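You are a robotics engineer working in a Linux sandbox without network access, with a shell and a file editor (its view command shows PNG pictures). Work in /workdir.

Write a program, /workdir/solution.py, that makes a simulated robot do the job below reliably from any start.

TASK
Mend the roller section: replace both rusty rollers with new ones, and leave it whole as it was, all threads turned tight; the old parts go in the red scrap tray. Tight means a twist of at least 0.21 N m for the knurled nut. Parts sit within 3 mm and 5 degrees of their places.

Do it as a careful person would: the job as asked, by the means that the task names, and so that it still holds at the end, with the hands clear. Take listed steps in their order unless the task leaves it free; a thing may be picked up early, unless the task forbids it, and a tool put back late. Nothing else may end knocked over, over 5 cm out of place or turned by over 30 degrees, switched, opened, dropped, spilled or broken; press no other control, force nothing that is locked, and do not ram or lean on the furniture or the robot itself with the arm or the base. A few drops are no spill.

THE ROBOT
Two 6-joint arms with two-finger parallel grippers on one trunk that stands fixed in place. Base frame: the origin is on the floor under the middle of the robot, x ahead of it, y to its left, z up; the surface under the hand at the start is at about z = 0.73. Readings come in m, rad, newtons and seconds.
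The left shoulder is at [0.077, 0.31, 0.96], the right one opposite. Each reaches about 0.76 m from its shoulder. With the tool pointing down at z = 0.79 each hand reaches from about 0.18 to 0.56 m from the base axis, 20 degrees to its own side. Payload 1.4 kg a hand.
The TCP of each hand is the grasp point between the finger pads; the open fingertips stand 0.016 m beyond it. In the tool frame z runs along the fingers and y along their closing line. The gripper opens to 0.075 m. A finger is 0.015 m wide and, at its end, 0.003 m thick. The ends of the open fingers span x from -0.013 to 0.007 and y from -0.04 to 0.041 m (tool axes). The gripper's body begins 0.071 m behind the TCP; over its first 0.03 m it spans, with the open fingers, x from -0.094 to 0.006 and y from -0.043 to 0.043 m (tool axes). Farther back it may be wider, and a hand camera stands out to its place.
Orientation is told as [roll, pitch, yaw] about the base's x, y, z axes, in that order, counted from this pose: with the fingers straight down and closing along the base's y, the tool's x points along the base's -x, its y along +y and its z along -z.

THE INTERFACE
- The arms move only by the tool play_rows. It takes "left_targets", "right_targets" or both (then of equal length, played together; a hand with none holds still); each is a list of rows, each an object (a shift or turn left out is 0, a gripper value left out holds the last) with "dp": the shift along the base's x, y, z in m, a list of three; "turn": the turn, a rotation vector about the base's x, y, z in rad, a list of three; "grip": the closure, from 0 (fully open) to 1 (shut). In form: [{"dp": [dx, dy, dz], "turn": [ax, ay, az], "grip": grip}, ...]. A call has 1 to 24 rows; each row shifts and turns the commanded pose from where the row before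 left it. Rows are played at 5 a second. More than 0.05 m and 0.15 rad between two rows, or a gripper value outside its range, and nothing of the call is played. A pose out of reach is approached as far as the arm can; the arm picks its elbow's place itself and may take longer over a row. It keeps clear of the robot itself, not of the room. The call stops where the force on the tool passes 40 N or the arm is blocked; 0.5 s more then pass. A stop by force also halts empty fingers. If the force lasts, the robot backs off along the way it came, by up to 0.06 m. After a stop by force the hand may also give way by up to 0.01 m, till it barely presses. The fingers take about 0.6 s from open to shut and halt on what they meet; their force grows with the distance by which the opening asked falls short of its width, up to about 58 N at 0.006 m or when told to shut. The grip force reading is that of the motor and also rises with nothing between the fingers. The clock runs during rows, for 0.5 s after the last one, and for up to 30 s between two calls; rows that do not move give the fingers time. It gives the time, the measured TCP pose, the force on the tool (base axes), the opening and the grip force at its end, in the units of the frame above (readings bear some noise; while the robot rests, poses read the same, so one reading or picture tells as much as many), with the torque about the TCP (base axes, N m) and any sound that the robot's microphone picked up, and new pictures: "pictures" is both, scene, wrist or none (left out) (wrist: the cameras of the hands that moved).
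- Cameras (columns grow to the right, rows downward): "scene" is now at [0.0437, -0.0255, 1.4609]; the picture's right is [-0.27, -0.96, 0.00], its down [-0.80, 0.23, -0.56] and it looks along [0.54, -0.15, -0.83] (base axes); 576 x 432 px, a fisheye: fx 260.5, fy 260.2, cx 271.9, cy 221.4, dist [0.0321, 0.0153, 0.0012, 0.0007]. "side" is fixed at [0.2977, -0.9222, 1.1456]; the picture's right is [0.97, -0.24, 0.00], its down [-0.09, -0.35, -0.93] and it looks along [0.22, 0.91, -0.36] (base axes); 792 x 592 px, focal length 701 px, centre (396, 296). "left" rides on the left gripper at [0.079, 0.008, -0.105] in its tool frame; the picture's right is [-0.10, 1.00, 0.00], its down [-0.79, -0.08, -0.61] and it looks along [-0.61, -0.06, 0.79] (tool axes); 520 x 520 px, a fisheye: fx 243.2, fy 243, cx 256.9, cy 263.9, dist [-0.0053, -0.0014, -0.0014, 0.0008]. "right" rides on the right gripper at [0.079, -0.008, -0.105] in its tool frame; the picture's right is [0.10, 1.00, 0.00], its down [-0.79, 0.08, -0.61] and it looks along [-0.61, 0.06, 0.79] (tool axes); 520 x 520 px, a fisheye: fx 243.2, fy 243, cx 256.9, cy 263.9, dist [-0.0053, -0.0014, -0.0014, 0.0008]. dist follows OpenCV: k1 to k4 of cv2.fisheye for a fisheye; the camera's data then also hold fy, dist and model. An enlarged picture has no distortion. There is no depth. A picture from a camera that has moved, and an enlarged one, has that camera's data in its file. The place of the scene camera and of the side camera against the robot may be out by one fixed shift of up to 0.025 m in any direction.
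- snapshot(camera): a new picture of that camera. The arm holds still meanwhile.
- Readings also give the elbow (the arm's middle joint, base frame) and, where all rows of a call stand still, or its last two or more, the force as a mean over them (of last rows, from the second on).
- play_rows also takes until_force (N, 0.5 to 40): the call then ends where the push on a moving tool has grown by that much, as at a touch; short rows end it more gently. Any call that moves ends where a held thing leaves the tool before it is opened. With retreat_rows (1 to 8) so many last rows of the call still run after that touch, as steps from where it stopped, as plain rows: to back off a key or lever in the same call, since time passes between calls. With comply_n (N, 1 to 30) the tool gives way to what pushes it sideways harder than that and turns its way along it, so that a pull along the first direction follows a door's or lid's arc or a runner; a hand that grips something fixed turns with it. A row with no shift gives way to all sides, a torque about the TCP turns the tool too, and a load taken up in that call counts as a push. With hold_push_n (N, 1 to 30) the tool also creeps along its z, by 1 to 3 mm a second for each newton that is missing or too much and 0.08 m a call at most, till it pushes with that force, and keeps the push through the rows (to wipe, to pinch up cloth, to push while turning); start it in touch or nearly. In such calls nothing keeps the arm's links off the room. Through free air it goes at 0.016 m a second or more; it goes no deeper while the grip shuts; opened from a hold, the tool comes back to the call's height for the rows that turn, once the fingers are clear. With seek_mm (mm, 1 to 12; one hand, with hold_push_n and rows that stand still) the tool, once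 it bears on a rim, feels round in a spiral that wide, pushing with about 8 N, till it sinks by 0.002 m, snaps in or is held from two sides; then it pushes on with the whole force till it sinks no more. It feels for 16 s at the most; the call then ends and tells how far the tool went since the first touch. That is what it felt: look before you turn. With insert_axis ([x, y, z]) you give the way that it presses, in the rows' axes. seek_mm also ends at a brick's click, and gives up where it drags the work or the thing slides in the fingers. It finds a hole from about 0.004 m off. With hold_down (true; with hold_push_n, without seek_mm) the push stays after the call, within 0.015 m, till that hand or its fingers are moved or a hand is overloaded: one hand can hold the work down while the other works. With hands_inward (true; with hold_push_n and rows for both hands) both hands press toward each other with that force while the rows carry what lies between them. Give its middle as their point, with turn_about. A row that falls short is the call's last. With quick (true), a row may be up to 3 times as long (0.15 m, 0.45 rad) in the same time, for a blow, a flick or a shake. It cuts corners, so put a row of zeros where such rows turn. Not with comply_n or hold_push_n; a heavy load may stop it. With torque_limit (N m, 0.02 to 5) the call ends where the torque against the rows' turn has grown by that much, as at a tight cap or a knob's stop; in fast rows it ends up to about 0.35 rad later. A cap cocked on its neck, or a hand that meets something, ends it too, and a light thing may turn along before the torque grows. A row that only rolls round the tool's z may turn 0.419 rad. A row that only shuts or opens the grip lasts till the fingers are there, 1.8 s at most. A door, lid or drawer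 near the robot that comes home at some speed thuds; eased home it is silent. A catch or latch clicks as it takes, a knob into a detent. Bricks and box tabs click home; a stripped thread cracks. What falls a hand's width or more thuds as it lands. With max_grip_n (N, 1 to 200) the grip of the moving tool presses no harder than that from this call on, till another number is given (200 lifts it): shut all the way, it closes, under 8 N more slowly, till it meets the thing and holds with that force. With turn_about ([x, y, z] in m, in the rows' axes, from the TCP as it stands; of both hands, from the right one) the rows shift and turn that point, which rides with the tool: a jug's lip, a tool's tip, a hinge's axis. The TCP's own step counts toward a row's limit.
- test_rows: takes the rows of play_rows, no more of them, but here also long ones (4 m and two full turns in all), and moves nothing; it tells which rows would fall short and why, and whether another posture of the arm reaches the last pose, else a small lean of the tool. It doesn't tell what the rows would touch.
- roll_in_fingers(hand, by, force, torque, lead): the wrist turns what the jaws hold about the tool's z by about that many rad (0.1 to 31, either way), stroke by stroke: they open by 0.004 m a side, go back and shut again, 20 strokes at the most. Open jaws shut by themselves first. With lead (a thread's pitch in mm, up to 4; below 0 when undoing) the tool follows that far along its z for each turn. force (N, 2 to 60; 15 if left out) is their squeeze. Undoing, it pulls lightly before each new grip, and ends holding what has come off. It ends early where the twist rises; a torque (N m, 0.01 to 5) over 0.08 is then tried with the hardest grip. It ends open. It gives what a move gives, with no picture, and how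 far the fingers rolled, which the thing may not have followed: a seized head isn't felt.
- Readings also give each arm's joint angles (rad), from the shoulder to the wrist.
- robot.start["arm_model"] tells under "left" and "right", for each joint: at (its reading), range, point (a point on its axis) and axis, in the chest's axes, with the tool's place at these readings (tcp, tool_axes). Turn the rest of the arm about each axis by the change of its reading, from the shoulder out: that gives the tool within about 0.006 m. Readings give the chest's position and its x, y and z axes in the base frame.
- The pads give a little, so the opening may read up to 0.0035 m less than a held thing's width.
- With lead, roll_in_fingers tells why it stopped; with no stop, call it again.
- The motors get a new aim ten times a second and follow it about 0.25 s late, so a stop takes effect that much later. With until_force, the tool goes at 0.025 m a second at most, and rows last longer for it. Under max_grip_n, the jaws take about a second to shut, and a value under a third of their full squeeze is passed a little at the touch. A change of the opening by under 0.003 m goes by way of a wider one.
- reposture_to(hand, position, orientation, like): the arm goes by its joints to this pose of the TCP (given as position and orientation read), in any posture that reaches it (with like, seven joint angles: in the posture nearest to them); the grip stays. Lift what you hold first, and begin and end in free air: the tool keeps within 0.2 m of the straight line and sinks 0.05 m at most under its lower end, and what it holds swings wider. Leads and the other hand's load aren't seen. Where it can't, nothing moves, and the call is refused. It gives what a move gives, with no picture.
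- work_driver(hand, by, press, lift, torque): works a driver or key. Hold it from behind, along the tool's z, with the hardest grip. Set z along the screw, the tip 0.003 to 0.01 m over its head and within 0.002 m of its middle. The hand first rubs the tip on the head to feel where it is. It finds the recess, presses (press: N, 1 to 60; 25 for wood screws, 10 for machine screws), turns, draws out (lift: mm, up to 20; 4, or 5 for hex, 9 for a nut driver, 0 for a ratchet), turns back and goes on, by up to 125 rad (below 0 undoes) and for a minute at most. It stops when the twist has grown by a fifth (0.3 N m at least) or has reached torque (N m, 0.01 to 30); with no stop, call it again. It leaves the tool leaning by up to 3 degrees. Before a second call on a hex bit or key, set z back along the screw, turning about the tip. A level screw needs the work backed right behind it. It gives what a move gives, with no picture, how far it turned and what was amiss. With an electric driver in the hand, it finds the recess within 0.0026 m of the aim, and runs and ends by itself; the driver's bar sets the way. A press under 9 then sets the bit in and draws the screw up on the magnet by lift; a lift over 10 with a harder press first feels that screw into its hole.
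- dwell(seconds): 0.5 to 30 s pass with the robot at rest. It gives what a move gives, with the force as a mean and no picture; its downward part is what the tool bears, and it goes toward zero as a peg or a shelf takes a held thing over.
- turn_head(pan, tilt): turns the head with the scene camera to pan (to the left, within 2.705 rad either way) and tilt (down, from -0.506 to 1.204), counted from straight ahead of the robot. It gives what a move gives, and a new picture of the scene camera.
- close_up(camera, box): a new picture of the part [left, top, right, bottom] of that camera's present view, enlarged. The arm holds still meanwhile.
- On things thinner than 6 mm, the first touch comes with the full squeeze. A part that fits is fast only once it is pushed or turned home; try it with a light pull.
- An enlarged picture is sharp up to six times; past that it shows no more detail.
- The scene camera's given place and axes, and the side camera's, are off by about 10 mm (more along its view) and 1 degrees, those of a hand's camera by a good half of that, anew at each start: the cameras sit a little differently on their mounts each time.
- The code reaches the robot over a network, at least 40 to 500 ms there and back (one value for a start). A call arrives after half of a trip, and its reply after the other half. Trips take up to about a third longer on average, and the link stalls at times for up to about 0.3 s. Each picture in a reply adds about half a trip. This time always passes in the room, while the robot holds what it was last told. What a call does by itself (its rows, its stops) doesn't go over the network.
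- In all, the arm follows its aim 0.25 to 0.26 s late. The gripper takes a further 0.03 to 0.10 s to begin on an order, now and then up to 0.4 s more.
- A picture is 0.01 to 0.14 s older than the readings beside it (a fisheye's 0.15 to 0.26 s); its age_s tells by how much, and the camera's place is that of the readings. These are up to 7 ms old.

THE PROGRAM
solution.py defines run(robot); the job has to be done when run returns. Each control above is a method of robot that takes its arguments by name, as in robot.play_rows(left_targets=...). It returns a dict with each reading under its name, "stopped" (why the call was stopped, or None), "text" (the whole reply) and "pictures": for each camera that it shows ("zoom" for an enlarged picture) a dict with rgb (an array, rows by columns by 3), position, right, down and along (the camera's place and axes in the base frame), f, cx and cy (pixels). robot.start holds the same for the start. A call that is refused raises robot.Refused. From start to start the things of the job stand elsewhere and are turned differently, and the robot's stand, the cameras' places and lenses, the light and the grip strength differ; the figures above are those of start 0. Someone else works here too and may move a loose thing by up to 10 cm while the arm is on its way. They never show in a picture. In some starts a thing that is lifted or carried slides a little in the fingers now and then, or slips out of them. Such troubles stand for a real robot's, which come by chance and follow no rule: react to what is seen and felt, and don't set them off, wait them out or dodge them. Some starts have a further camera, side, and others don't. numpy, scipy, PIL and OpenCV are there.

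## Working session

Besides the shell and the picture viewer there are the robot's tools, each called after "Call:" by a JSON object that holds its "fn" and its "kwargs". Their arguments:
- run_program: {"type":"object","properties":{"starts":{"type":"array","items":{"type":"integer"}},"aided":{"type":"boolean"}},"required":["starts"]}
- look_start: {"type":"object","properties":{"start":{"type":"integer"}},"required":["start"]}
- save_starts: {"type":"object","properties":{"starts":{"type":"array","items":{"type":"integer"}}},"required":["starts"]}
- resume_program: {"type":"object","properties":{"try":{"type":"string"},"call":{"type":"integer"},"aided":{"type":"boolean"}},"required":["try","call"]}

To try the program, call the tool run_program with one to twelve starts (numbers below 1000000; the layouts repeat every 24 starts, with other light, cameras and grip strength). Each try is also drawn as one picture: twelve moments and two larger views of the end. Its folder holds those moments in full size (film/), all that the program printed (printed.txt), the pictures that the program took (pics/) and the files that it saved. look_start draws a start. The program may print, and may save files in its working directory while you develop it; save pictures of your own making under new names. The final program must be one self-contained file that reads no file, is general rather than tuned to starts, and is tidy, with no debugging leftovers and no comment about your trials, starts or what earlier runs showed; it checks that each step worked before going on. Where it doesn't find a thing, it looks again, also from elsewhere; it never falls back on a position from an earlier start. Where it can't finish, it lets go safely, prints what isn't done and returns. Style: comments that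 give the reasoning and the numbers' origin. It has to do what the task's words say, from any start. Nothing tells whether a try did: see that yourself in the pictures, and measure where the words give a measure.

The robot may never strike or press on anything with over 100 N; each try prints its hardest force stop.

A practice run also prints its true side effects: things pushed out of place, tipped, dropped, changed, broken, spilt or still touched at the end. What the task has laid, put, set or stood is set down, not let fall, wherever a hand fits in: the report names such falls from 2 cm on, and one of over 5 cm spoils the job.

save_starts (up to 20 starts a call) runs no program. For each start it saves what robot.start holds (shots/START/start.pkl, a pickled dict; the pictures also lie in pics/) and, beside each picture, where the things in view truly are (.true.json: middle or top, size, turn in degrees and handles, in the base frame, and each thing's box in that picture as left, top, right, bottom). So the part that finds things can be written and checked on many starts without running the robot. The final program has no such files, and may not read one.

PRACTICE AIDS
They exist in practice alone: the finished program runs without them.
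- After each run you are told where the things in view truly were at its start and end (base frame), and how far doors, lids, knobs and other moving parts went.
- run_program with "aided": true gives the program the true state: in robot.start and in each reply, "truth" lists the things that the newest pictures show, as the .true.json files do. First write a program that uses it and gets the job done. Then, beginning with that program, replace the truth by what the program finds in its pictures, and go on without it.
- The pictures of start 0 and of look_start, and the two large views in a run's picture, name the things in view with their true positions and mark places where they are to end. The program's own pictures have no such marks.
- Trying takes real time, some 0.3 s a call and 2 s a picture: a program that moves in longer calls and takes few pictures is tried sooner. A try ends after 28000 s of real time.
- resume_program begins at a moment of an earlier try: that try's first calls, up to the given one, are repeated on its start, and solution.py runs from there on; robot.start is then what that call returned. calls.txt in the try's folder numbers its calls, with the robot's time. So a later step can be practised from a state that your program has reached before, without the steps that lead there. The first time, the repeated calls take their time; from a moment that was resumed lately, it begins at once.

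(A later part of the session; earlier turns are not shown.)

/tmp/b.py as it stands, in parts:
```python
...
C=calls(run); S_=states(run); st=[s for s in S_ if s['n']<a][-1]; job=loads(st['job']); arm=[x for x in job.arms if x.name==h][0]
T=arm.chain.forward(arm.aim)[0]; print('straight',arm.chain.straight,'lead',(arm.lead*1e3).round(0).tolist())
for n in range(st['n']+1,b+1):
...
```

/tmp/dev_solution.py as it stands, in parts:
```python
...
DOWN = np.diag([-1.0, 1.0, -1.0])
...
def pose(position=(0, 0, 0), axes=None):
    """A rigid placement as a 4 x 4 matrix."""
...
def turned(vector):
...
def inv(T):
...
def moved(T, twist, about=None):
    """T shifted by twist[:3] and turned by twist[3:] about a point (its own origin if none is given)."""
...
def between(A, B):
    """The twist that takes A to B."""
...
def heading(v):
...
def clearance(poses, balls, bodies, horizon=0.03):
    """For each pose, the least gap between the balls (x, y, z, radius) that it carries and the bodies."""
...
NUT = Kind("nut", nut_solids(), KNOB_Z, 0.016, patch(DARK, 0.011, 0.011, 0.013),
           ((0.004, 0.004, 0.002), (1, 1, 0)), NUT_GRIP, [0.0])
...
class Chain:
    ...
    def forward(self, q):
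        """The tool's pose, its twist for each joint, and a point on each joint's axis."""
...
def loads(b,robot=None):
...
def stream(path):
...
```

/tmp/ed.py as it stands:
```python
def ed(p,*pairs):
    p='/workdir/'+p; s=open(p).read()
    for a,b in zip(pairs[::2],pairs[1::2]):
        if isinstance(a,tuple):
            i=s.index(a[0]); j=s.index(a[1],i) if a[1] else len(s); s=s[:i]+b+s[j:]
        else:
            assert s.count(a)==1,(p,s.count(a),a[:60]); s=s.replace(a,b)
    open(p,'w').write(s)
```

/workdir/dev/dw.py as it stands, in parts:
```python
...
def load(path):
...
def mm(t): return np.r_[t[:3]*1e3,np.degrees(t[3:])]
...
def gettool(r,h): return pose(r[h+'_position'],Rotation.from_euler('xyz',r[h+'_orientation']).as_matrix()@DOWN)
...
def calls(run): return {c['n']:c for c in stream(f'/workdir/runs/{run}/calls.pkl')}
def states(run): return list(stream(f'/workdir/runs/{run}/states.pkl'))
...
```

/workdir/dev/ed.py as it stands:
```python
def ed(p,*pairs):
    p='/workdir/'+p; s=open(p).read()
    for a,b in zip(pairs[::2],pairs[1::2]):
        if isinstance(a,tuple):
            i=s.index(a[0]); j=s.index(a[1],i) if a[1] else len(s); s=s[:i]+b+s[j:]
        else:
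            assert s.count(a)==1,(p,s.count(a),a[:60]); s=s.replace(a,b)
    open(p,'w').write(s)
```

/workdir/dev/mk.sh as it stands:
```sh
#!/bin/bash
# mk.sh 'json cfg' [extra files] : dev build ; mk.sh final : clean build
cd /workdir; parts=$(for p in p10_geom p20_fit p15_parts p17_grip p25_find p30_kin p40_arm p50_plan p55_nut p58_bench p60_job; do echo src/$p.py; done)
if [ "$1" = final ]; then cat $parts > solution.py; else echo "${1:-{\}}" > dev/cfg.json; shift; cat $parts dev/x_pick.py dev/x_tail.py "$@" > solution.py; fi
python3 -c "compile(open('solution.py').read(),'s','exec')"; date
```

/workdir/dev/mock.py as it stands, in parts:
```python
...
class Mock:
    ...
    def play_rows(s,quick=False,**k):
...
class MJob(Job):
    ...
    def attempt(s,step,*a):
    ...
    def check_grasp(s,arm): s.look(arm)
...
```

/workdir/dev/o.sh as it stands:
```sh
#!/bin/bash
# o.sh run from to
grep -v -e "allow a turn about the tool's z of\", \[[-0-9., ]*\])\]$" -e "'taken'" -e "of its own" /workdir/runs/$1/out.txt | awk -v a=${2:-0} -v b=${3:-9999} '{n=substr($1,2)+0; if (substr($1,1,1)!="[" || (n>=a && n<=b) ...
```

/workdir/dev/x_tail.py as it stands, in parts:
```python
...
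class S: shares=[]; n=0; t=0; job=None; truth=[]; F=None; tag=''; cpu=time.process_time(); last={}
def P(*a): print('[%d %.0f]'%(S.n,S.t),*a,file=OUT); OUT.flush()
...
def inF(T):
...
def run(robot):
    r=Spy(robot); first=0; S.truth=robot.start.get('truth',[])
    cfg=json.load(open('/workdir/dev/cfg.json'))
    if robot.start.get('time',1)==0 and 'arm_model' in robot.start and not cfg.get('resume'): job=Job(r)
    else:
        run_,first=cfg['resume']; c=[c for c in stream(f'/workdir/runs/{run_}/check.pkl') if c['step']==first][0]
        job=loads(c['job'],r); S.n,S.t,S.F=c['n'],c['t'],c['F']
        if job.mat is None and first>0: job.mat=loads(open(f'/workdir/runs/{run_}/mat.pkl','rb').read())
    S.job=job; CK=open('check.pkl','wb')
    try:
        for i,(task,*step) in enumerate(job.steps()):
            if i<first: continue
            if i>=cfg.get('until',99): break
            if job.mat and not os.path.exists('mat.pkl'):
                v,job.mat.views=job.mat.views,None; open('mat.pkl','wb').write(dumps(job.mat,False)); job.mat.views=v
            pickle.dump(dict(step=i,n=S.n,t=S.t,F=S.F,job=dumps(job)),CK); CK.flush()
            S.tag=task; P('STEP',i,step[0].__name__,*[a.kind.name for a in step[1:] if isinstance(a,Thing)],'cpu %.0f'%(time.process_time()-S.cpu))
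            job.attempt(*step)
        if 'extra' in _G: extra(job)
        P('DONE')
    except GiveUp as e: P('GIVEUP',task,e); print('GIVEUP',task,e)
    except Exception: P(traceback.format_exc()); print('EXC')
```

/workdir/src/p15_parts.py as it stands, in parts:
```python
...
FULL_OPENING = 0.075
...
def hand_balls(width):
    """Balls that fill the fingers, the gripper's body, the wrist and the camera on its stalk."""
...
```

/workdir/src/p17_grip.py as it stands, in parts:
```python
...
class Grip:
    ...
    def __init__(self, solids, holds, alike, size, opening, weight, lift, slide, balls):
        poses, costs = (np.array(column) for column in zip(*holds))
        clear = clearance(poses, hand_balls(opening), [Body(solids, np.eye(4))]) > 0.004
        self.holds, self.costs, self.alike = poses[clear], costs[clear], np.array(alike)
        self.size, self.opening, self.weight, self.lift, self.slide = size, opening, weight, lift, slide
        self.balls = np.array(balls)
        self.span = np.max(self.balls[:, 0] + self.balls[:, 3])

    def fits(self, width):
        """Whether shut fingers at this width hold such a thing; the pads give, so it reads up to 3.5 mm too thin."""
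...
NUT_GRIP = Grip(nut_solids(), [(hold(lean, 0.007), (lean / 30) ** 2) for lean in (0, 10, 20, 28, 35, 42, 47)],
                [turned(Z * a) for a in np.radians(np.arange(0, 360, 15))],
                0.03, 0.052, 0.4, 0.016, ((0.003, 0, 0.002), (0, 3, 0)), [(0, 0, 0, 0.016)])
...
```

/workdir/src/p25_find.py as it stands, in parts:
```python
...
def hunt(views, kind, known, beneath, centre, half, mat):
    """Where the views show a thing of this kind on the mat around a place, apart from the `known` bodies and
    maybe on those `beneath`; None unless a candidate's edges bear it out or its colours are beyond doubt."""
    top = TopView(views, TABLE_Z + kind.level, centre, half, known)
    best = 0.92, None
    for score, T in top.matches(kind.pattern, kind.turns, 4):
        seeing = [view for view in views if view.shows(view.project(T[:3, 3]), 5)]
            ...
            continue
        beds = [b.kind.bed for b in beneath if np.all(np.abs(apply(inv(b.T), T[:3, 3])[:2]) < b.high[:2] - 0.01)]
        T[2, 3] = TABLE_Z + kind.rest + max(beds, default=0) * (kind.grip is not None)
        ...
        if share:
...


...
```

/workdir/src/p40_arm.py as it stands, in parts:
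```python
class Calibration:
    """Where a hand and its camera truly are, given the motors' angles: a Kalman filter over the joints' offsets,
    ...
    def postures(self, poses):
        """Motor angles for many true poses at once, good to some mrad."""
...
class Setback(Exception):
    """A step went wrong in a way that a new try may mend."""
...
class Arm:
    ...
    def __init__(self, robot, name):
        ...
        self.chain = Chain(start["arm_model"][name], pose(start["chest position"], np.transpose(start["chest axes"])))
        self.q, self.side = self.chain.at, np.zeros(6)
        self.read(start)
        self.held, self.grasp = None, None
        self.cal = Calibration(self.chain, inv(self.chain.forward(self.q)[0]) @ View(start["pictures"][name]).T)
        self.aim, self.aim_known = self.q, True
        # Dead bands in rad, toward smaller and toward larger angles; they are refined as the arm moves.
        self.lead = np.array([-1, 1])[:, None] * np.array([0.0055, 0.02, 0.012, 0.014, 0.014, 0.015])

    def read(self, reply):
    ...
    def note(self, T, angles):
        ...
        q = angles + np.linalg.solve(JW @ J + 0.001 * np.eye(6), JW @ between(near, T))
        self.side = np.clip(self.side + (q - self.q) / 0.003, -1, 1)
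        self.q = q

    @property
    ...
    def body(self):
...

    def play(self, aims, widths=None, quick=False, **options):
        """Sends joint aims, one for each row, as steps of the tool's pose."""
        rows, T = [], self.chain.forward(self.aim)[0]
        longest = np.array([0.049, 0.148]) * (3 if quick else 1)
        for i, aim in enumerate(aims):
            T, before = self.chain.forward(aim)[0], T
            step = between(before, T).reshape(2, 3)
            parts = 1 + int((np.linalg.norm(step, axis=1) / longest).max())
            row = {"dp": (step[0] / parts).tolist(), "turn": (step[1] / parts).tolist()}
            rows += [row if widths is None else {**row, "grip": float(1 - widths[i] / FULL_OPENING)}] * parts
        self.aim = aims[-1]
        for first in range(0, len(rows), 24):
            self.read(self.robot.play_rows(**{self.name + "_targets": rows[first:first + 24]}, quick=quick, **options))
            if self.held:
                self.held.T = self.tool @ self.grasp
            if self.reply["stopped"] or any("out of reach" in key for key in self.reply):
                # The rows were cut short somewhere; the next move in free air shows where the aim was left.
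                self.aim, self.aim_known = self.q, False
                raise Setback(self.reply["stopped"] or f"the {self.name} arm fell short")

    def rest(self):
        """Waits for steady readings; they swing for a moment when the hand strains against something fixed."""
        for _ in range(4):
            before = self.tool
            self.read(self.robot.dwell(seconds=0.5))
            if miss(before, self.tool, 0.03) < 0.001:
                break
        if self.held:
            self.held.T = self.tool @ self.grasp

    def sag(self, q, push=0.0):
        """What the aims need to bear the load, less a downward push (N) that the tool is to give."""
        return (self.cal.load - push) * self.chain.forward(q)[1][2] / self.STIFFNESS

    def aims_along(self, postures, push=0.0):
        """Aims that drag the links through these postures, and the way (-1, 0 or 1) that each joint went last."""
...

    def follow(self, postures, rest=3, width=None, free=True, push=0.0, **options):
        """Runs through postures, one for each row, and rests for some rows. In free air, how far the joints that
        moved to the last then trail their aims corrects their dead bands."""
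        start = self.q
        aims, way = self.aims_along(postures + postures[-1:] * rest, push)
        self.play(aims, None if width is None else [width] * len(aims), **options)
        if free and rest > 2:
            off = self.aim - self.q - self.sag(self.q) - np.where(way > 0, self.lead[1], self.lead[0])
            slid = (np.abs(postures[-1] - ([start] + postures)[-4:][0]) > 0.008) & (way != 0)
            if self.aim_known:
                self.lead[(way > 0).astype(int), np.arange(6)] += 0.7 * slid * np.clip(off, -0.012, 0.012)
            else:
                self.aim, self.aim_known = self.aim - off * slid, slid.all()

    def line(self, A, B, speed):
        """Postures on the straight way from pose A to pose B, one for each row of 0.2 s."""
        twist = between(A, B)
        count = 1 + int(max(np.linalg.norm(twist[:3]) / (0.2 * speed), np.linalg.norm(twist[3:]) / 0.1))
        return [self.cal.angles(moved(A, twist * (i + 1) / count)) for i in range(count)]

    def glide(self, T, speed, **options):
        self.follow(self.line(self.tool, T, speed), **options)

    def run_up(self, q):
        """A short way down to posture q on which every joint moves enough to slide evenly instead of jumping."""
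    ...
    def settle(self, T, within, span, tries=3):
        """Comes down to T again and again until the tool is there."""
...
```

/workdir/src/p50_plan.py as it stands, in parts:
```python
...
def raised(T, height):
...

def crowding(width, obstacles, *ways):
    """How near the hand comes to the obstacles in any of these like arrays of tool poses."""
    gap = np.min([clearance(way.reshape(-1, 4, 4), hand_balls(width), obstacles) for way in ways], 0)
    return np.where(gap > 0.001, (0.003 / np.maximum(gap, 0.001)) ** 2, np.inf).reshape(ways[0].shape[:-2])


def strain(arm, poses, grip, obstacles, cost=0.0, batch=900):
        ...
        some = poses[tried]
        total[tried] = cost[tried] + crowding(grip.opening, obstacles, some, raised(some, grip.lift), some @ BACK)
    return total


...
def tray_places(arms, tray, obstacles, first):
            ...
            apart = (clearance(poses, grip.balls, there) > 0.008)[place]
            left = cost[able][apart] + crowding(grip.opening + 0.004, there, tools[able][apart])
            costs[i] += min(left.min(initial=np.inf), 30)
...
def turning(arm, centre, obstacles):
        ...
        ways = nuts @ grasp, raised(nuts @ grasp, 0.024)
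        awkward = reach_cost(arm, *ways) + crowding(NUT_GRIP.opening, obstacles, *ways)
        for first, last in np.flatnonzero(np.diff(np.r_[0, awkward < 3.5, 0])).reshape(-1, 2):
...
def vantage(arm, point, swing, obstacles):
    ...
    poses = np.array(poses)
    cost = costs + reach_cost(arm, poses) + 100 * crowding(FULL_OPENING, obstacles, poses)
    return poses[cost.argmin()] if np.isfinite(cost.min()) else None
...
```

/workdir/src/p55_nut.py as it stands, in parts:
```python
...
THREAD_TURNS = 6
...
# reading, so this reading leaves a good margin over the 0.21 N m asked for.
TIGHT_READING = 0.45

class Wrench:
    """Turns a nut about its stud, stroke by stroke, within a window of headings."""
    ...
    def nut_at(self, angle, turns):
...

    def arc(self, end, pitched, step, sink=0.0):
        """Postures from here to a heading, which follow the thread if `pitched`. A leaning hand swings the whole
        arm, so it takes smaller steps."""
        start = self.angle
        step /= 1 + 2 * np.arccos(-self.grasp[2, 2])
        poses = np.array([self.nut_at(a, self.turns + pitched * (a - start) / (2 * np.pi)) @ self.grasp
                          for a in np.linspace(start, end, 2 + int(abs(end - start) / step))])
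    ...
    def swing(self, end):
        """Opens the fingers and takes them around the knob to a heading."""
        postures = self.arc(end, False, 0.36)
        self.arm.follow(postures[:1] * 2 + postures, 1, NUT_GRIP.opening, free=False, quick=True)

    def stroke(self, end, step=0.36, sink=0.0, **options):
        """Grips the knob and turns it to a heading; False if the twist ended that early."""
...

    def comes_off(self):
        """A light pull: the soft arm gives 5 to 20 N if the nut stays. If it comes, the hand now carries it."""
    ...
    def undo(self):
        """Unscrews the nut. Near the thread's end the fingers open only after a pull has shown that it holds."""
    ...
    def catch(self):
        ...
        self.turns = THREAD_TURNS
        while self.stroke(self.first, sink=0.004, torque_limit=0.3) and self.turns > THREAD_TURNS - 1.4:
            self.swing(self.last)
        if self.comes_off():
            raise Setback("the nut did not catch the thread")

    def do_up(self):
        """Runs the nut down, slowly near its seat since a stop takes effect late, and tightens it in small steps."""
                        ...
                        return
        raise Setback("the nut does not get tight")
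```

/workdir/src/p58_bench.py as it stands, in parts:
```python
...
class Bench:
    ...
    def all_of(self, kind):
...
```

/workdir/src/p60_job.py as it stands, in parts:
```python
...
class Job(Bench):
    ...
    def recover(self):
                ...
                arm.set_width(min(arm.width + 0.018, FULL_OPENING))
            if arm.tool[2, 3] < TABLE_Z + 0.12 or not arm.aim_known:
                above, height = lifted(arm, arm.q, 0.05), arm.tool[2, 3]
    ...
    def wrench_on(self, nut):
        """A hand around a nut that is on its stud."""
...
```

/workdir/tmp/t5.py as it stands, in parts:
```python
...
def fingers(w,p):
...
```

View /tmp/o.png

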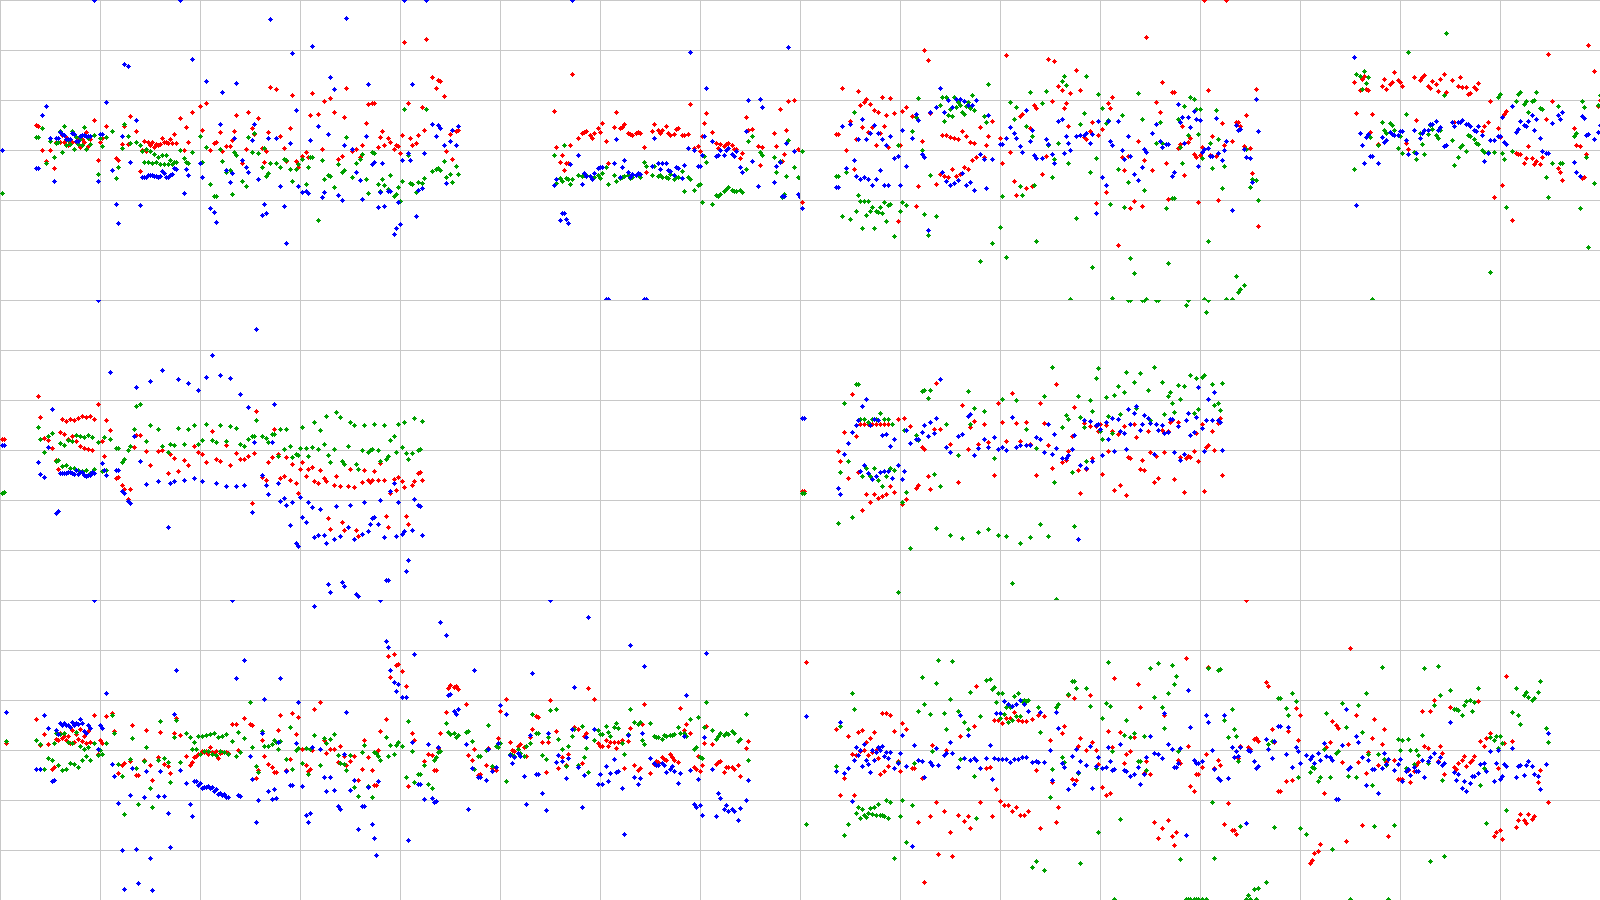

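```bash
cd /workdir; sed -n 12,14p runs/015_start1/calls.txt | cut -c1-400; cat > /tmp/drift2.py <<'E'
exec(open('/workdir/dev/dw.py').read())
for k,(run,h) in enumerate((('015_start1','right'),('015_start4','right'),('015_start10','left'),('015_start0','right'))):
    C=calls(run); job=loads(states(run)[0]['job']); arm=[x for x in job.arms if x.name==h][0]
    print(run)
    for dec in (9,4,3):
        T=arm.chain.forward(arm.chain.at)[0]; out=[]
        for n in sorted(C):
            c=C[n]; r=c['r']
            if c['name']!='play_rows' or h+'_targets' not in c['args']: continue
            if r['stopped']: break
            for x in c['args'][h+'_targets']: T=moved(T,np.r_[x['dp'],x['turn']].round(dec))
            out.append([n,*mm(between(gettool(r,h),T))])
        o=np.array(out)
        print(dec,' | '.join(' '.join('%5.1f'%v for v in np.median(p,0)[1:4]) for p in np.array_split(o,6)))
E
python3 /tmp/drift2.py
```

```text
12 39.4 s play_rows
13 39.6 s snapshot
14 44.8 s play_rows
015_start1
9   1.5   1.0   1.9 |   2.9  -2.8  -3.9 |   2.7  -5.5  -4.7 |   3.3  -5.5  -3.3 |   0.9  -4.3  -9.0 |   2.2  -4.1  -7.3
4   1.6   0.6   1.6 |  -0.0   0.1  -4.0 |  -0.3  -0.7  -5.1 |   0.5  -0.4  -5.1 |  -2.4  -0.0 -12.0 |  -2.3  -0.8 -11.7
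3   5.9  -7.7  -3.1 |   9.6  -3.2  -3.6 |  13.9  -3.3  -5.3 |  46.0   7.1  11.8 |  66.0  29.2   5.6 | 114.6  43.0 -12.1
015_start4
9   2.7  -0.4  -4.6 |   0.3   0.8  -4.8 |  -1.9   1.8  -5.7 |  -3.9   2.2  -9.7 |  -6.7   0.6 -17.3 |  -6.3   0.1 -14.9
4   2.4  -0.7  -4.6 |   2.4  -1.3  -4.7 |   1.0  -0.3  -5.1 |  -0.6  -0.2  -8.7 |  -3.9  -1.3 -15.7 |  -3.8  -1.8 -13.8
3   9.4  -6.3  -6.7 |  17.3 -21.0  -7.8 |  11.4 -23.5 -15.1 |   4.8 -32.5 -33.2 |  -2.6 -43.3 -46.8 |  -7.0 -50.9 -49.1
015_start10
9   1.9  -0.9   4.3 |  -0.5   0.3  -7.7 |  -1.4  -0.2  -7.4 |   2.1  -0.2   1.5 |   1.5   2.3  -3.0 |  -2.3   3.0  -5.7
4   1.1  -0.4   3.8 |  -1.5   0.6  -7.6 |  -0.3  -0.2  -6.2 |   2.6  -0.5   2.4 |   1.3   0.7  -3.4 |  -2.5   1.0  -6.4
3   4.9  -4.4   9.3 |   4.7   4.2   1.0 |  13.9  13.9   7.0 |  18.3  19.6   6.3 |  25.1  27.8  -2.5 |  28.9  14.3 -18.1
015_start0
9   0.5   0.3   7.2 |   2.5  -1.9   8.1 |   0.4  -0.3   2.8 |  -4.9  -1.2 -11.8 |  -6.0  -0.8 -12.5 |  -6.0  -0.7 -10.1
4   0.5   0.3   7.3 |   2.7  -1.6   8.0 |   0.6  -0.4   2.8 |  -5.0  -1.1 -11.5 |  -6.0  -1.1 -12.4 |  -6.2  -1.2 -10.2
3   0.0   5.5   9.1 |  -2.0  15.4  25.2 |  -4.3  22.8  25.8 |  -4.8  23.4  10.0 |  -0.5  23.2  11.0 |   2.4  26.4  15.7
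```

```bash
cd /workdir; sed -i 's/for dec in (9,4,3):/for dec in (9,4,3):/; s/np.r_\[x\[.dp.\],x\[.turn.\]\].round(dec)/np.r_[np.round(x["dp"],4),np.round(x["turn"],dec)]/; s/\[1:4\]/[4:7]/' /tmp/drift2.py; python3 /tmp/drift2.py
```

```text
015_start1
9   0.3  -0.7  -0.1 |   0.3   0.2   0.1 |   0.5   0.1   0.1 |   1.0   0.3   0.4 |   0.9   1.0   0.5 |   0.9   1.1   0.4
4   0.3  -0.7  -0.1 |   0.3   0.3   0.2 |   0.6   0.1   0.3 |   1.1   0.4   0.6 |   0.9   1.1   0.7 |   0.9   1.2   0.5
3   0.7  -0.7   0.1 |  -0.4  -0.3   1.3 |  -1.0  -0.0   1.3 |  -0.1  -0.9   2.2 |  -0.6   0.6   3.0 |  -0.7   0.9   1.8
015_start4
9  -0.2  -0.4   0.3 |   0.0   0.2   0.2 |   0.5  -0.2   0.1 |   0.1   0.6   0.0 |  -0.1   1.3   0.5 |  -0.0   1.3   0.6
4  -0.2  -0.4   0.3 |   0.0   0.2   0.3 |   0.4  -0.1   0.1 |   0.1   0.6   0.1 |  -0.1   1.4   0.6 |  -0.0   1.3   0.7
3  -0.2  -0.3  -0.6 |   0.2   0.0  -0.8 |   0.8  -0.7  -1.0 |   0.2   0.8  -1.1 |  -0.5   1.4  -1.4 |  -0.6   1.3  -2.0
015_start10
9  -0.1  -1.1  -0.2 |  -0.5   0.8  -0.2 |  -0.1   0.5  -0.3 |  -0.1  -1.3  -0.1 |  -0.2  -0.1  -0.3 |  -0.3   0.8  -0.3
4  -0.1  -1.2  -0.2 |  -0.6   0.8  -0.1 |  -0.1   0.5  -0.3 |  -0.1  -1.3  -0.1 |  -0.3  -0.1  -0.2 |  -0.4   0.8  -0.3
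3  -0.2  -0.9  -0.3 |  -0.2   0.9  -0.8 |  -0.9  -1.0  -1.5 |  -0.9  -1.3  -0.9 |  -0.3  -1.9  -0.9 |   0.2  -1.1  -1.1
015_start0
9   0.3  -0.4   0.2 |   0.7  -1.3   0.2 |   0.1  -0.5  -0.0 |  -0.1   1.0   0.3 |  -0.3   1.0   0.4 |  -0.4   1.3   0.2
4   0.3  -0.4   0.2 |   0.7  -1.3   0.2 |   0.1  -0.5   0.0 |  -0.1   1.0   0.4 |  -0.3   1.0   0.4 |  -0.3   1.2   0.3
3   0.2  -0.3  -0.2 |   0.2  -1.8  -0.1 |   0.3  -1.2  -0.1 |  -0.3   2.2   0.3 |  -0.8   2.6   0.2 |  -1.1   3.0  -0.3
```

```bash
cd /workdir; python3 - <<'E'
exec(open('/workdir/dev/ed.py').read())
ed('src/p40_arm.py',
"        self.aim, self.aim_known = self.q, True\n","        self.sent = self.chain.forward(self.q)[0]\n",
("    def play(self, aims","    def rest(self)"),'''    def play(self, aims, widths=None, quick=False, **options):
        """Sends joint aims, one for each row, as steps of the tool's pose. The robot takes rows to four decimals,
        so it is the rounded steps that are added up to know its commanded pose."""
        if self.sent is None:
            self.resume()
        rows, longest = [], np.array([0.049, 0.148]) * (3 if quick else 1)
        for i, aim in enumerate(aims):
            T = self.chain.forward(aim)[0]
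            parts = 1 + int((np.linalg.norm(between(self.sent, T).reshape(2, 3), axis=1) / longest).max())
            for left in range(parts, 0, -1):
                step = (between(self.sent, T) / left).round(4)
                self.sent = moved(self.sent, step)
                rows.append({"dp": step[:3].tolist(), "turn": step[3:].tolist()})
                if widths is not None:
                    rows[-1]["grip"] = float(1 - widths[i] / FULL_OPENING)
        for first in range(0, len(rows), 24):
            self.read(self.robot.play_rows(**{self.name + "_targets": rows[first:first + 24]}, quick=quick, **options))
            if self.reply["stopped"] or any("out of reach" in key for key in self.reply):
                self.sent = None
                raise Setback(self.reply["stopped"] or f"the {self.name} arm fell short")

    def resume(self):
        """After rows were cut short, sets the commanded pose anew to where the arm is."""
        self.rest()
        q = np.clip(self.q + self.sag(self.q), *self.chain.limits)
        T, like = self.chain.forward(q)[0], np.zeros(7)
        like[self.chain.used] = q
        position, angles = T[:3, 3].round(4), Rotation.from_matrix(T[:3, :3] @ DOWN).as_euler("xyz").round(4)
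        self.read(self.robot.reposture_to(hand=self.name, position=position.tolist(), orientation=angles.tolist(),
                                          like=like.tolist()))
        self.sent = pose(position, Rotation.from_euler("xyz", angles).as_matrix() @ DOWN)

''',
"""                break
        if self.held:
            self.held.T = self.tool @ self.grasp

    def sag""","""                break

    def sag""",
"""        self.q, self.side = self.chain.at, np.zeros(6)
        self.read(start)
        self.held, self.grasp = None, None
""","""        self.q, self.side = self.chain.at, np.zeros(6)
        self.held, self.grasp = None, None
        self.read(start)
""",
"""        self.side = np.clip(self.side + (q - self.q) / 0.003, -1, 1)
        self.q = q
""","""        self.arrive(q, self.q, self.side)

    def arrive(self, q, start, side):
        \"\"\"The motors are at q, where they went straight from `start` with their slack taken up to `side`.\"\"\"
        self.q, self.side = q, np.clip(side + (q - start) / 0.003, -1, 1)
        if self.held:
            self.held.T = self.tool @ self.grasp
""",
("    def aims_along","    def line("),'''    def follow(self, postures, rest=3, width=None, free=True, push=0.0, **options):
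        """Drags the links through postures, one for each row, and rests for some rows. In free air, how far the
        joints that moved to the last then trail their aims corrects their dead bands."""
        slack = np.abs(self.cal.x[Calibration.SLACK])
        middle, half = self.lead.mean(0), (self.lead[1] - self.lead[0]) / 2 + slack
        aims, way = [], np.zeros(6)
        start, turned_at, side = self.q, self.q, self.side
        mark = before = self.q - slack * self.side
        for q in postures + postures[-1:] * rest:
            moving = np.abs(q - mark) > self.STILL
            turns = moving & (np.sign(q - mark) == -way)
            turned_at, side = np.where(turns, mark + slack * way, turned_at), np.where(turns, way, side)
            way, mark = np.where(moving, np.sign(q - mark), way), np.where(moving, q, mark)
            aim = q + self.sag(q, push) + middle + way * half + self.LATE * (q - before) / 0.2
            aims.append(np.clip(aim, *self.chain.limits))
            before = q
        self.play(aims, None if width is None else [width] * len(aims), **options)
        self.arrive(self.q, turned_at, side)
        if free and rest > 2:
            off = aims[-1] - self.q - self.sag(self.q) - np.where(way > 0, self.lead[1], self.lead[0])
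            slid = (np.abs(postures[-1] - ([start] + postures)[-4:][0]) > 0.008) & (way != 0)
            self.lead[(way > 0).astype(int), np.arange(6)] += 0.7 * slid * np.clip(off, -0.012, 0.012)

''')
ed('src/p60_job.py'," or not arm.aim_known","")
ed('src/p50_plan.py',("def crowding","    return np.where(gap > 0.001"),'''def crowding(widths, obstacles, *ways):
    """How near the hand comes to the obstacles, at any of some openings, in any of these like arrays of tool poses."""
    balls = np.unique(np.vstack([hand_balls(width) for width in widths]), axis=0)
    gap = np.min([clearance(way.reshape(-1, 4, 4), balls, obstacles) for way in ways], 0)
''',
"crowding(grip.opening, obstacles, some,","crowding(grip.widths, obstacles, some,",
"crowding(grip.opening + 0.004, there","crowding([grip.opening + 0.004], there",
"crowding(NUT_GRIP.opening,","crowding(NUT_GRIP.widths,",
"crowding(FULL_OPENING,","crowding([FULL_OPENING],")
ed('src/p17_grip.py',"        self.balls = np.array(balls)\n","        self.widths, self.balls = (size, opening), np.array(balls)\n")
ed('src/p25_find.py',"        beds = [","""        if any(body.solids is kind.solids and np.linalg.norm(body.T[:2, 3] - T[:2, 3]) < 0.02 for body in known):
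            continue
        beds = [""")
ed('dev/x_tail.py',"""    else:
        run_,first""","""    elif cfg.get('state'):
        run_,n,what=cfg['state']; job=loads([s for s in stream(f'/workdir/runs/{run_}/states.pkl') if s['n']==n and s['what']==what][-1]['job'],r); S.n=n; first=99
        S.F=[c for c in stream(f'/workdir/runs/{run_}/check.pkl')][-1]['F']; job.mat=loads(open(f'/workdir/runs/{run_}/mat.pkl','rb').read())
        for a in job.arms:
            if not hasattr(a,'sent'):
                a.sent=a.chain.forward(a.chain.at)[0]; a.lead=np.array([-1,1])[:,None]*np.array([0.0055,0.022,0.013,0.014,0.014,0.01])
                for c in stream(f'/workdir/runs/{run_}/calls.pkl'):
                    if c['n']<=n and c['name']=='play_rows':
                        for x in c['args'].get(a.name+'_targets',[]): a.sent=moved(a.sent,np.r_[x['dp'],x['turn']].round(4))
    else:
        run_,first""","and not cfg.get('resume'): job","and not cfg.get('resume') and not cfg.get('state'): job")
E
cat > dev/e7.py <<'E'

def extra(job):
    arm=job.out[0]; bar=arm.held; n=arm.name
    def show(tag):
        r=arm.reply; P(tag,inF(bar.T),'F',r[n+'_contact_force'],'w',arm.width,'sent-read',None if arm.sent is None else mm(between(arm.chain.forward(arm.q)[0],arm.sent)).round(1))
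    goal=bar.home if bar.home[:3,0]@bar.T[:3,0]>0 else bar.home@turned(Z*np.pi)
    above=raised(goal,0.042)
    for i in range(4):
        arm.settle(above@inv(arm.grasp),0.0001,0.16,1); show('settled'); job.check_grasp(arm)
    P('lead',(arm.lead*1e3).round(0).tolist())
    for off in ((0.003,0.001,0),(-0.001,-0.003,0)):
        g=pose(off)@goal
        arm.settle(raised(g,0.042)@inv(arm.grasp),0.0008,0.16,2); show('hover')
        arm.glide(raised(g,0.027)@inv(arm.grasp),0.025,free=False); show('down')
        t=S.t
        r=arm.robot.play_rows(**{n+'_targets':[{}]*2},hold_push_n=8,seek_mm=5,insert_axis=[0,0,-1]); arm.read(r); arm.sent=None
        P('seek %.1f s'%(S.t-t),[l for l in r['text'].split('\n') if not l.startswith(('left','right','chest','head','time'))][:4]); show('sought')
        arm.rest(); show('rested'); job.check_grasp(arm)
        t=S.t
        try:
            arm.resume(); P('resume %.1f s'%(S.t-t),[l for l in arm.reply['text'].split('\n') if not l.startswith(('left','right','chest','head','time'))][:4]); show('resumed')
        except Exception as e: P('refused',e); arm.sent=arm.chain.forward(arm.q)[0]
        arm.glide(raised(arm.tool,above[2,3]-bar.T[2,3]),0.03,free=False); show('lifted')
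        for i in range(2):
            arm.settle(above@inv(arm.grasp),0.0001,0.16,1); show('settled')
        P('lead',(arm.lead*1e3).round(0).tolist()); job.check_grasp(arm)
E
dev/mk.sh '{"state":["015_start1",302,"grasp"]}' dev/e7.py
```

```text
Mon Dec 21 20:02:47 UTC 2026
```

Call:
{"fn": "resume_program", "kwargs": {"try": "015_start1", "call": 302, "aided": true}}

```text
start 1: the program ran to its end; ended at 715 s after 1 calls; force stops 0; side effects: none; picture: runs/016_start1/film.png
truly, at the start (base frame, m): steel roller middle [0.324, 0.208, 0.758], turned -98.0 degrees; steel roller middle [0.395, -0.155, 0.774], turned -90.0 degrees; steel roller middle [0.518, 0.042, 0.75], turned 126.0 degrees; steel roller middle [0.395, -0.295, 0.774], turned -90.0 degrees; guide bar middle [0.302, -0.19, 0.789], turned -90.0 degrees; guide bar middle [0.488, -0.19, 0.789], turned -90.0 degrees; knurled nut middle [0.302, -0.19, 0.808], turned -90.0 degrees; knurled nut middle [0.488, -0.19, 0.808], turned -90.0 degrees; rusty roller middle [0.395, -0.085, 0.774], turned -90.0 degrees; rusty roller middle [0.395, -0.225, 0.774], turned -90.0 degrees; red scrap tray top [0.365, -0.525, 0.733], turned -90.0 degrees; roller cradle middle [0.319, 0.172, 0.74], turned -98.0 degrees; scrap tray middle [0.365, -0.525, 0.752], turned -90.0 degrees; leaflet middle [0.707, -0.303, 0.863], turned -87.0 degrees
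truly, at the end (base frame, m): steel roller middle [0.395, -0.085, 0.774], turned -90.0 degrees; steel roller middle [0.394, -0.155, 0.774], turned -90.0 degrees; steel roller middle [0.536, -0.134, 0.783], turned -99.0 degrees; steel roller middle [0.395, -0.295, 0.774], turned -90.0 degrees; guide bar middle [0.247, -0.178, 0.739], turned -90.0 degrees; guide bar middle [0.534, -0.234, 0.739], turned -88.0 degrees; knurled nut middle [0.32, 0.034, 0.74], turned 130.0 degrees; knurled nut middle [0.385, 0.024, 0.74], turned -95.0 degrees; rusty roller middle [0.363, -0.495, 0.754], turned -90.0 degrees; rusty roller middle [0.359, -0.564, 0.754], turned -90.0 degrees; red scrap tray top [0.365, -0.525, 0.733], turned -90.0 degrees; leaflet middle [0.708, -0.304, 0.863], turned -87.0 degrees; spare reflector middle [0.345, 0.635, 0.739], turned 10.0 degrees; brown mailer right front ear middle [0.213, 0.835, 0.731], turned to -0.0 degrees (shut 90.0, open 0.0); brown mailer right inner wall middle [0.31, 0.761, 0.731], turned to 0.0 degrees (shut 90.0, open 0.0); brown mailer right wall top middle [0.31, 0.795, 0.731], turned to 0.0 degrees (shut 90.0, open 0.0)
truly, parts that move: brown mailer right outer wall turns from 90 (shut) to 0 (open) degrees: 0 at the start, 0 to 0 on the way, 0 at the end; brown mailer right front ear turns from 90 (shut) to 0 (open) degrees: -0 at the start, -0 to -0 on the way, -0 at the end; brown mailer front wall turns from 90 (shut) to 0 (open) degrees: 0 at the start, 0 to 0 on the way, 0 at the end; brown mailer right lid wing turns from 90 (shut) to 0 (open) degrees: 0 at the start, 0 to 0 on the way, 0 at the end; brown mailer right inner wall turns from 90 (shut) to 0 (open) degrees: 0 at the start, 0 to 0 on the way, 0 at the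 end; brown mailer right wall top turns from 90 (shut) to 0 (open) degrees: 0 at the start, 0 to 0 on the way, 0 at the end
EXC
```

```bash
cd /workdir; tail -8 runs/016_start1/out.txt | cut -c1-200
```

```text
    ~~~~~~~~~~~^^^^^^^^^^^^^^^^^^^^^^^^^^^^^^^^^
  File "solution.py", line 1031, in follow
    self.play(aims, None if width is None else [width] * len(aims), **options)
    ~~~~~~~~~^^^^^^^^^^^^^^^^^^^^^^^^^^^^^^^^^^^^^^^^^^^^^^^^^^^^^^^^^^^^^^^^^
  File "solution.py", line 990, in play
    raise Setback(self.reply["stopped"] or f"the {self.name} arm fell short")
<run_path>.Setback: the right arm fell short
```

```bash
cd /workdir; python3 - <<'E'
exec(open('/workdir/dev/ed.py').read())
ed('src/p55_nut.py',("    def stroke(","    def comes_off"),'''    def stroke(self, end, sink=0.0):
        """Grips the knob and turns the hand to a heading. A nut that is tight slips in the fingers."""
        start, postures = self.angle, self.arc(end, True, sink)
        wait = 3 if self.arm.width > NUT_GRIP.size + 0.003 else 0
        self.arm.follow(postures[:1] * wait + postures[1:], 2, 0.0, free=False, quick=True)
        self.turns += (self.angle - start) / (2 * np.pi)
        self.nut.T = self.nut_at(0, self.turns)
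        if not NUT_GRIP.fits(self.arm.width):
            raise Setback("the fingers lost the nut")

''',"def arc(self, end, pitched, step, sink=0.0):","def arc(self, end, pitched, sink=0.0):",
"        start = self.angle\n        step /= 1 + 2 * np.arccos(-self.grasp[2, 2])\n","        start, step = self.angle, 0.36 / (1 + 2 * np.arccos(-self.grasp[2, 2]))\n",
"self.arc(end, False, 0.36)","self.arc(end, False)",
"""        while self.stroke(self.first, sink=0.004, torque_limit=0.3) and self.turns > THREAD_TURNS - 1.4:
            self.swing(self.last)
""","""        self.stroke(self.first, sink=0.004)
        while self.turns > THREAD_TURNS - 1.4:
            self.swing(self.last)
            self.stroke(self.first, sink=0.004)
""",
("    def do_up","        raise Setback(\"the nut does not get tight"),'''    def resists(self):
        """Turns on in small steps, over more than one of the knob's eight ribs, until the twist reads tight."""
        for _ in range(8):
            self.stroke(self.angle - 0.12)
            self.arm.rest()
            if self.arm.reply[self.arm.name + "_torque"][2] > TIGHT_READING:
                return True
        return False

    def do_up(self):
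        while self.turns > -THREAD_TURNS / 2:
            self.swing(self.last)
            if self.turns < 0 and self.resists():
                return
            self.stroke(self.first)
''',"TIGHT_READING = 0.45","TIGHT_READING = 0.37")
E
cat > dev/e7.py <<'E'

def extra(job):
    cfg=json.load(open('/workdir/dev/cfg.json')); far=job.frame.T[0,3]>0.45
    nut=job.all_of(NUT)[int(far)]; w=job.wrench_on(nut); arm=w.arm; n=arm.name
    def txt(r): return [l[:330] for l in r['text'].split('\n') if not l.startswith(('left_','right_','chest','head','time','truth')) and 'allow a turn' not in l][:3]
    def show(tag):
        r=arm.reply; P(tag,inF(arm.held.T) if arm.held else '','F',r[n+'_contact_force'],'sent-read',None if arm.sent is None else mm(between(arm.chain.forward(arm.q)[0],arm.sent)).round(1))
    def probe():
        out=[]
        for i in range(9):
            st=Wrench.stroke; arm.follow(w.arc(w.angle-0.12,False)[1:]*(4 if i==0 else 1),2,0.0,free=False); a=arm.reply[n+'_torque'][2]; arm.rest(); out.append('%.1f:%.2f/%.2f'%(arm.width*1e3,a,arm.reply[n+'_torque'][2]))
        P('probe',*out)
    w.swing(w.last); probe(); w.swing(w.last); w.stroke(w.first); w.swing(w.last); w.stroke(w.first); w.swing(w.last); probe()
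    w.turns=0; w.undo(); job.check_grasp(arm); P('lead',(arm.lead*1e3).round(0).tolist())
    goal=w.nut_at(w.middle,6)
    for off in ((0,0,0),(0.003,0.001,0),(-0.001,-0.003,0)):
        g=pose(off)@goal; above=raised(g,0.012)
        for i in range(3):
            arm.settle(above@inv(arm.grasp),0.0001,0.02,1); job.check_grasp(arm)
        arm.glide(raised(g,0.002)@inv(arm.grasp),0.025,free=False); show('down')
        t=S.t
        r=arm.robot.play_rows(**{n+'_targets':[{}]*2},hold_push_n=6,seek_mm=5,insert_axis=[0,0,-1]); arm.read(r); arm.sent=None
        P('seek %.1f s'%(S.t-t),txt(r)); show('sought')
        arm.rest(); job.check_grasp(arm)
        t=S.t
        try:
            arm.resume(); P('resume %.1f s'%(S.t-t),txt(arm.reply)); show('resumed')
        except Exception as e: P('refused',e); arm.sent=arm.chain.forward(arm.q)[0]
        arm.glide(raised(arm.tool,0.018),0.03,free=False); show('lifted')
    P('lead',(arm.lead*1e3).round(0).tolist())
    job.attempt(job.screw_on,nut); P('lead',(arm.lead*1e3).round(0).tolist())
E
dev/mk.sh '{"until":3}' dev/e7.py
```

```text
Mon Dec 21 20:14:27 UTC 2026
```

Call:
{"fn": "run_program", "kwargs": {"starts": [1,4], "aided": true}}

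```text
start 1: the program ran to its end; ended at 114 s after 49 calls; force stops 0; side effects: none; picture: runs/017_start1/film.png
truly, at the start (base frame, m): steel roller middle [0.324, 0.208, 0.758], turned -98.0 degrees; steel roller middle [0.395, -0.155, 0.774], turned -90.0 degrees; steel roller middle [0.518, 0.042, 0.75], turned 126.0 degrees; steel roller middle [0.395, -0.295, 0.774], turned -90.0 degrees; guide bar middle [0.302, -0.19, 0.789], turned -90.0 degrees; guide bar middle [0.488, -0.19, 0.789], turned -90.0 degrees; knurled nut middle [0.302, -0.19, 0.808], turned -90.0 degrees; knurled nut middle [0.488, -0.19, 0.808], turned -90.0 degrees; rusty roller middle [0.395, -0.085, 0.774], turned -90.0 degrees; rusty roller middle [0.395, -0.225, 0.774], turned -90.0 degrees; red scrap tray top [0.365, -0.525, 0.733], turned -90.0 degrees; roller cradle middle [0.319, 0.172, 0.74], turned -98.0 degrees; scrap tray middle [0.365, -0.525, 0.752], turned -90.0 degrees; leaflet middle [0.707, -0.303, 0.863], turned -87.0 degrees
truly, at the end (base frame, m): steel roller middle [0.324, 0.208, 0.758], turned -98.0 degrees; steel roller middle [0.395, -0.155, 0.774], turned -90.0 degrees; steel roller middle [0.518, 0.042, 0.75], turned 126.0 degrees; steel roller middle [0.395, -0.295, 0.774], turned -90.0 degrees; guide bar middle [0.302, -0.19, 0.789], turned -90.0 degrees; guide bar middle [0.488, -0.19, 0.789], turned -90.0 degrees; knurled nut middle [0.302, -0.19, 0.808], turned -132.0 degrees; knurled nut middle [0.488, -0.19, 0.808], turned -90.0 degrees; rusty roller middle [0.395, -0.085, 0.774], turned -90.0 degrees; rusty roller middle [0.395, -0.225, 0.774], turned -90.0 degrees; red scrap tray top [0.365, -0.525, 0.733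], turned -90.0 degrees; spare reflector middle [0.345, 0.635, 0.739], turned 10.0 degrees; brown mailer right front ear middle [0.213, 0.835, 0.731], turned to -0.0 degrees (shut 90.0, open 0.0); roller cradle middle [0.319, 0.172, 0.74], turned -98.0 degrees; brown mailer right inner wall middle [0.31, 0.761, 0.731], turned to 0.0 degrees (shut 90.0, open 0.0); scrap tray middle [0.365, -0.525, 0.752], turned -90.0 degrees
truly, parts that move: brown mailer right outer wall turns from 90 (shut) to 0 (open) degrees: 0 at the start, 0 to 0 on the way, 0 at the end; brown mailer right front ear turns from 90 (shut) to 0 (open) degrees: -0 at the start, -0 to -0 on the way, -0 at the end; brown mailer front wall turns from 90 (shut) to 0 (open) degrees: 0 at the start, 0 to 0 on the way, 0 at the end; brown mailer right inner wall turns from 90 (shut) to 0 (open) degrees: 0 at the start, 0 to 0 on the way, 0 at the end; brown mailer right wall top turns from 90 (shut) to 0 (open) degrees: 0 at the start, 0 to 0 on the way, 0 at the end
EXC

start 4: the program ran to its end; ended at 80 s after 27 calls; force stops 0; side effects: none; picture: runs/017_start4/film.png
truly, at the start (base frame, m): steel roller middle [0.436, 0.271, 0.75], turned -73.0 degrees; steel roller middle [0.545, -0.105, 0.774], turned -90.0 degrees; steel roller middle [0.417, 0.061, 0.75], turned 93.0 degrees; steel roller middle [0.545, -0.245, 0.774], turned -90.0 degrees; guide bar middle [0.452, -0.14, 0.789], turned -90.0 degrees; guide bar middle [0.638, -0.14, 0.789], turned -90.0 degrees; knurled nut middle [0.452, -0.14, 0.808], turned -90.0 degrees; knurled nut middle [0.638, -0.14, 0.808], turned -90.0 degrees; rusty roller middle [0.545, -0.035, 0.774], turned -90.0 degrees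; rusty roller middle [0.545, -0.175, 0.774], turned -90.0 degrees; red scrap tray top [0.515, -0.475, 0.733], turned -90.0 degrees; roller cradle middle [0.515, 0.18, 0.74], turned -90.0 degrees; scrap tray middle [0.515, -0.475, 0.752], turned -90.0 degrees
truly, at the end (base frame, m): steel roller middle [0.436, 0.271, 0.75], turned -73.0 degrees; steel roller middle [0.545, -0.105, 0.774], turned -90.0 degrees; steel roller middle [0.417, 0.061, 0.75], turned 93.0 degrees; steel roller middle [0.545, -0.245, 0.774], turned -90.0 degrees; guide bar middle [0.452, -0.14, 0.789], turned -90.0 degrees; guide bar middle [0.638, -0.14, 0.789], turned -90.0 degrees; knurled nut middle [0.452, -0.14, 0.808], turned -90.0 degrees; knurled nut middle [0.638, -0.14, 0.808], turned -90.0 degrees; rusty roller middle [0.545, -0.035, 0.774], turned -90.0 degrees; rusty roller middle [0.545, -0.175, 0.774], turned -90.0 degrees; red scrap tray top [0.515, -0.475, 0.733], turned -90.0 degrees; leaflet middle [0.82, -0.116, 0.863], turned -80.0 degrees; scrap tray middle [0.515, -0.475, 0.752], turned -90.0 degrees; roller cradle middle [0.515, 0.18, 0.74], turned -90.0 degrees; spare reflector middle [0.495, 0.685, 0.739], turned 10.0 degrees; brown mailer right front ear middle [0.363, 0.885, 0.731], turned to -0.0 degrees (shut 90.0, open 0.0)
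truly, parts that move: brown mailer right inner wall turns from 90 (shut) to 0 (open) degrees: 0 at the start, 0 to 0 on the way, 0 at the end; brown mailer right wall top turns from 90 (shut) to 0 (open) degrees: 0 at the start, 0 to 0 on the way, 0 at the end; brown mailer right front ear turns from 90 (shut) to 0 (open) degrees: -0 at the start, -0 to -0 on the way, -0 at the end; brown mailer right outer wall turns from 90 (shut) to 0 (open) degrees: 0 at the start, 0 to 0 on the way, 0 at the end
EXC
```

```bash
cd /workdir; dev/o.sh 017_start1 24 60 | grep -v -e '^ *File' -e '^ *[~^]*$' | cut -c1-220| tail -16;  dev/o.sh 017_start4 22 60 | grep -v -e '^ *File' -e '^ *[~^]*$'| tail -14;  sed -i 's/T=arm.chain.forward(arm.aim)\[0\]/T=arm.sent/' /tmp/b.py; python3 /tmp/b.py 017_start4 right 25 27
```

```text
[24 72]  turn[r lean0 win240]
[26 76]   look r placed 0.93 [ 0.6  0.7  1.1 -0.  -0.  -0. ]
[26 76]   locate nut 60 [-93.   -0.   81.9   0.    0. ] moved [ 0.  -0.  -0.1 -0.  -0.   0. ] err [ 0.  -0.   3.9] yaw 0.0 tilt(true) 0.0
[28 82]  reach True [-1.2  0.9  0.3 -0.1  0.  -0.3]
[47 109] probe 28.3:0.12/0.11 28.3:0.19/0.17 28.3:0.27/0.23 28.3:0.50/0.37 28.3:0.49/0.42 28.3:0.61/0.50 28.3:0.67/0.66 28.3:0.69/0.68 28.3:0.80/0.71
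[49 114]    ! stopped in row 11 (right hand): the held thing left the tool; the commanded pose is now the measured one [('stopped in row 11 (right hand)', 'the held thing left
[49 114] SETBACK stopped in row 11 (right hand): the held thing left the tool; the commanded pose is now th
[49 114] Traceback (most recent call last):
    if 'extra' in _G: extra(job)
    w.swing(w.last); probe(); w.swing(w.last); w.stroke(w.first); w.swing(w.last); w.stroke(w.first); w.swing(w.last); probe()
    f=getattr(cls,name); h=lambda *a,**k:g(f,*a,**k); h.__name__=name; setattr(cls,name,h)
    r=f(s,*a,**k); n=s.arm.name; rp=s.arm.reply
    self.arm.follow(postures[:1] * wait + postures[1:], 2, 0.0, free=False, quick=True)
    self.play(aims, None if width is None else [width] * len(aims), **options)
    raise Setback(self.reply["stopped"] or f"the {self.name} arm fell short")
<run_path>.Setback: stopped in row 11 (right hand): the held thing left the tool; the commanded pose is now the measured one
[25 75]  turn[r lean42 win90]
[27 80]   look r placed 0.90 [-0.5 -2.5 -0.7 -0.3 -0.1 -0.4]
[27 80] SETBACK the nut is not where it was
[27 80] Traceback (most recent call last):
    if 'extra' in _G: extra(job)
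    nut=job.all_of(NUT)[int(far)]; w=job.wrench_on(nut); arm=w.arm; n=arm.name
    if not self.reach(wrench.arm, nut, wrench.nut_at(wrench.middle, wrench.turns) @ wrench.grasp):
    f=getattr(cls,name); h=lambda *a,**k:g(f,*a,**k); h.__name__=name; setattr(cls,name,h)
    b=thing.T; r=f(s,arm,thing,T)
    self.locate(view, thing)
    f=getattr(cls,name); h=lambda *a,**k:g(f,*a,**k); h.__name__=name; setattr(cls,name,h)
    T=t.T; S.shares=[]; r=f(s,view,t); P('  locate',t.kind.name,'/'.join('%.0f'%(100*x) for x in S.shares),inF(t.T),'moved',mm(between(T,t.T)).round(1),terr(t)); state('locate
    raise Setback(f"the {thing.kind.name} is not where it was")
<run_path>.Setback: the nut is not where it was
straight 0.24025481392600856 lead [[-5.0, -20.0, -22.0, -6.0, -12.0, -8.0], [7.0, 24.0, 12.0, 12.0, 13.0, 7.0]]
26 12 t 79.7 q [0.257, 0.778, 1.382, 0.29, 1.564, 0.031] aim-q [-7, 20, 24, -9, -12, -4] minJ3 1.18 [ -8.  -4. -19.] [0.0, 0.9, 1.6]
```

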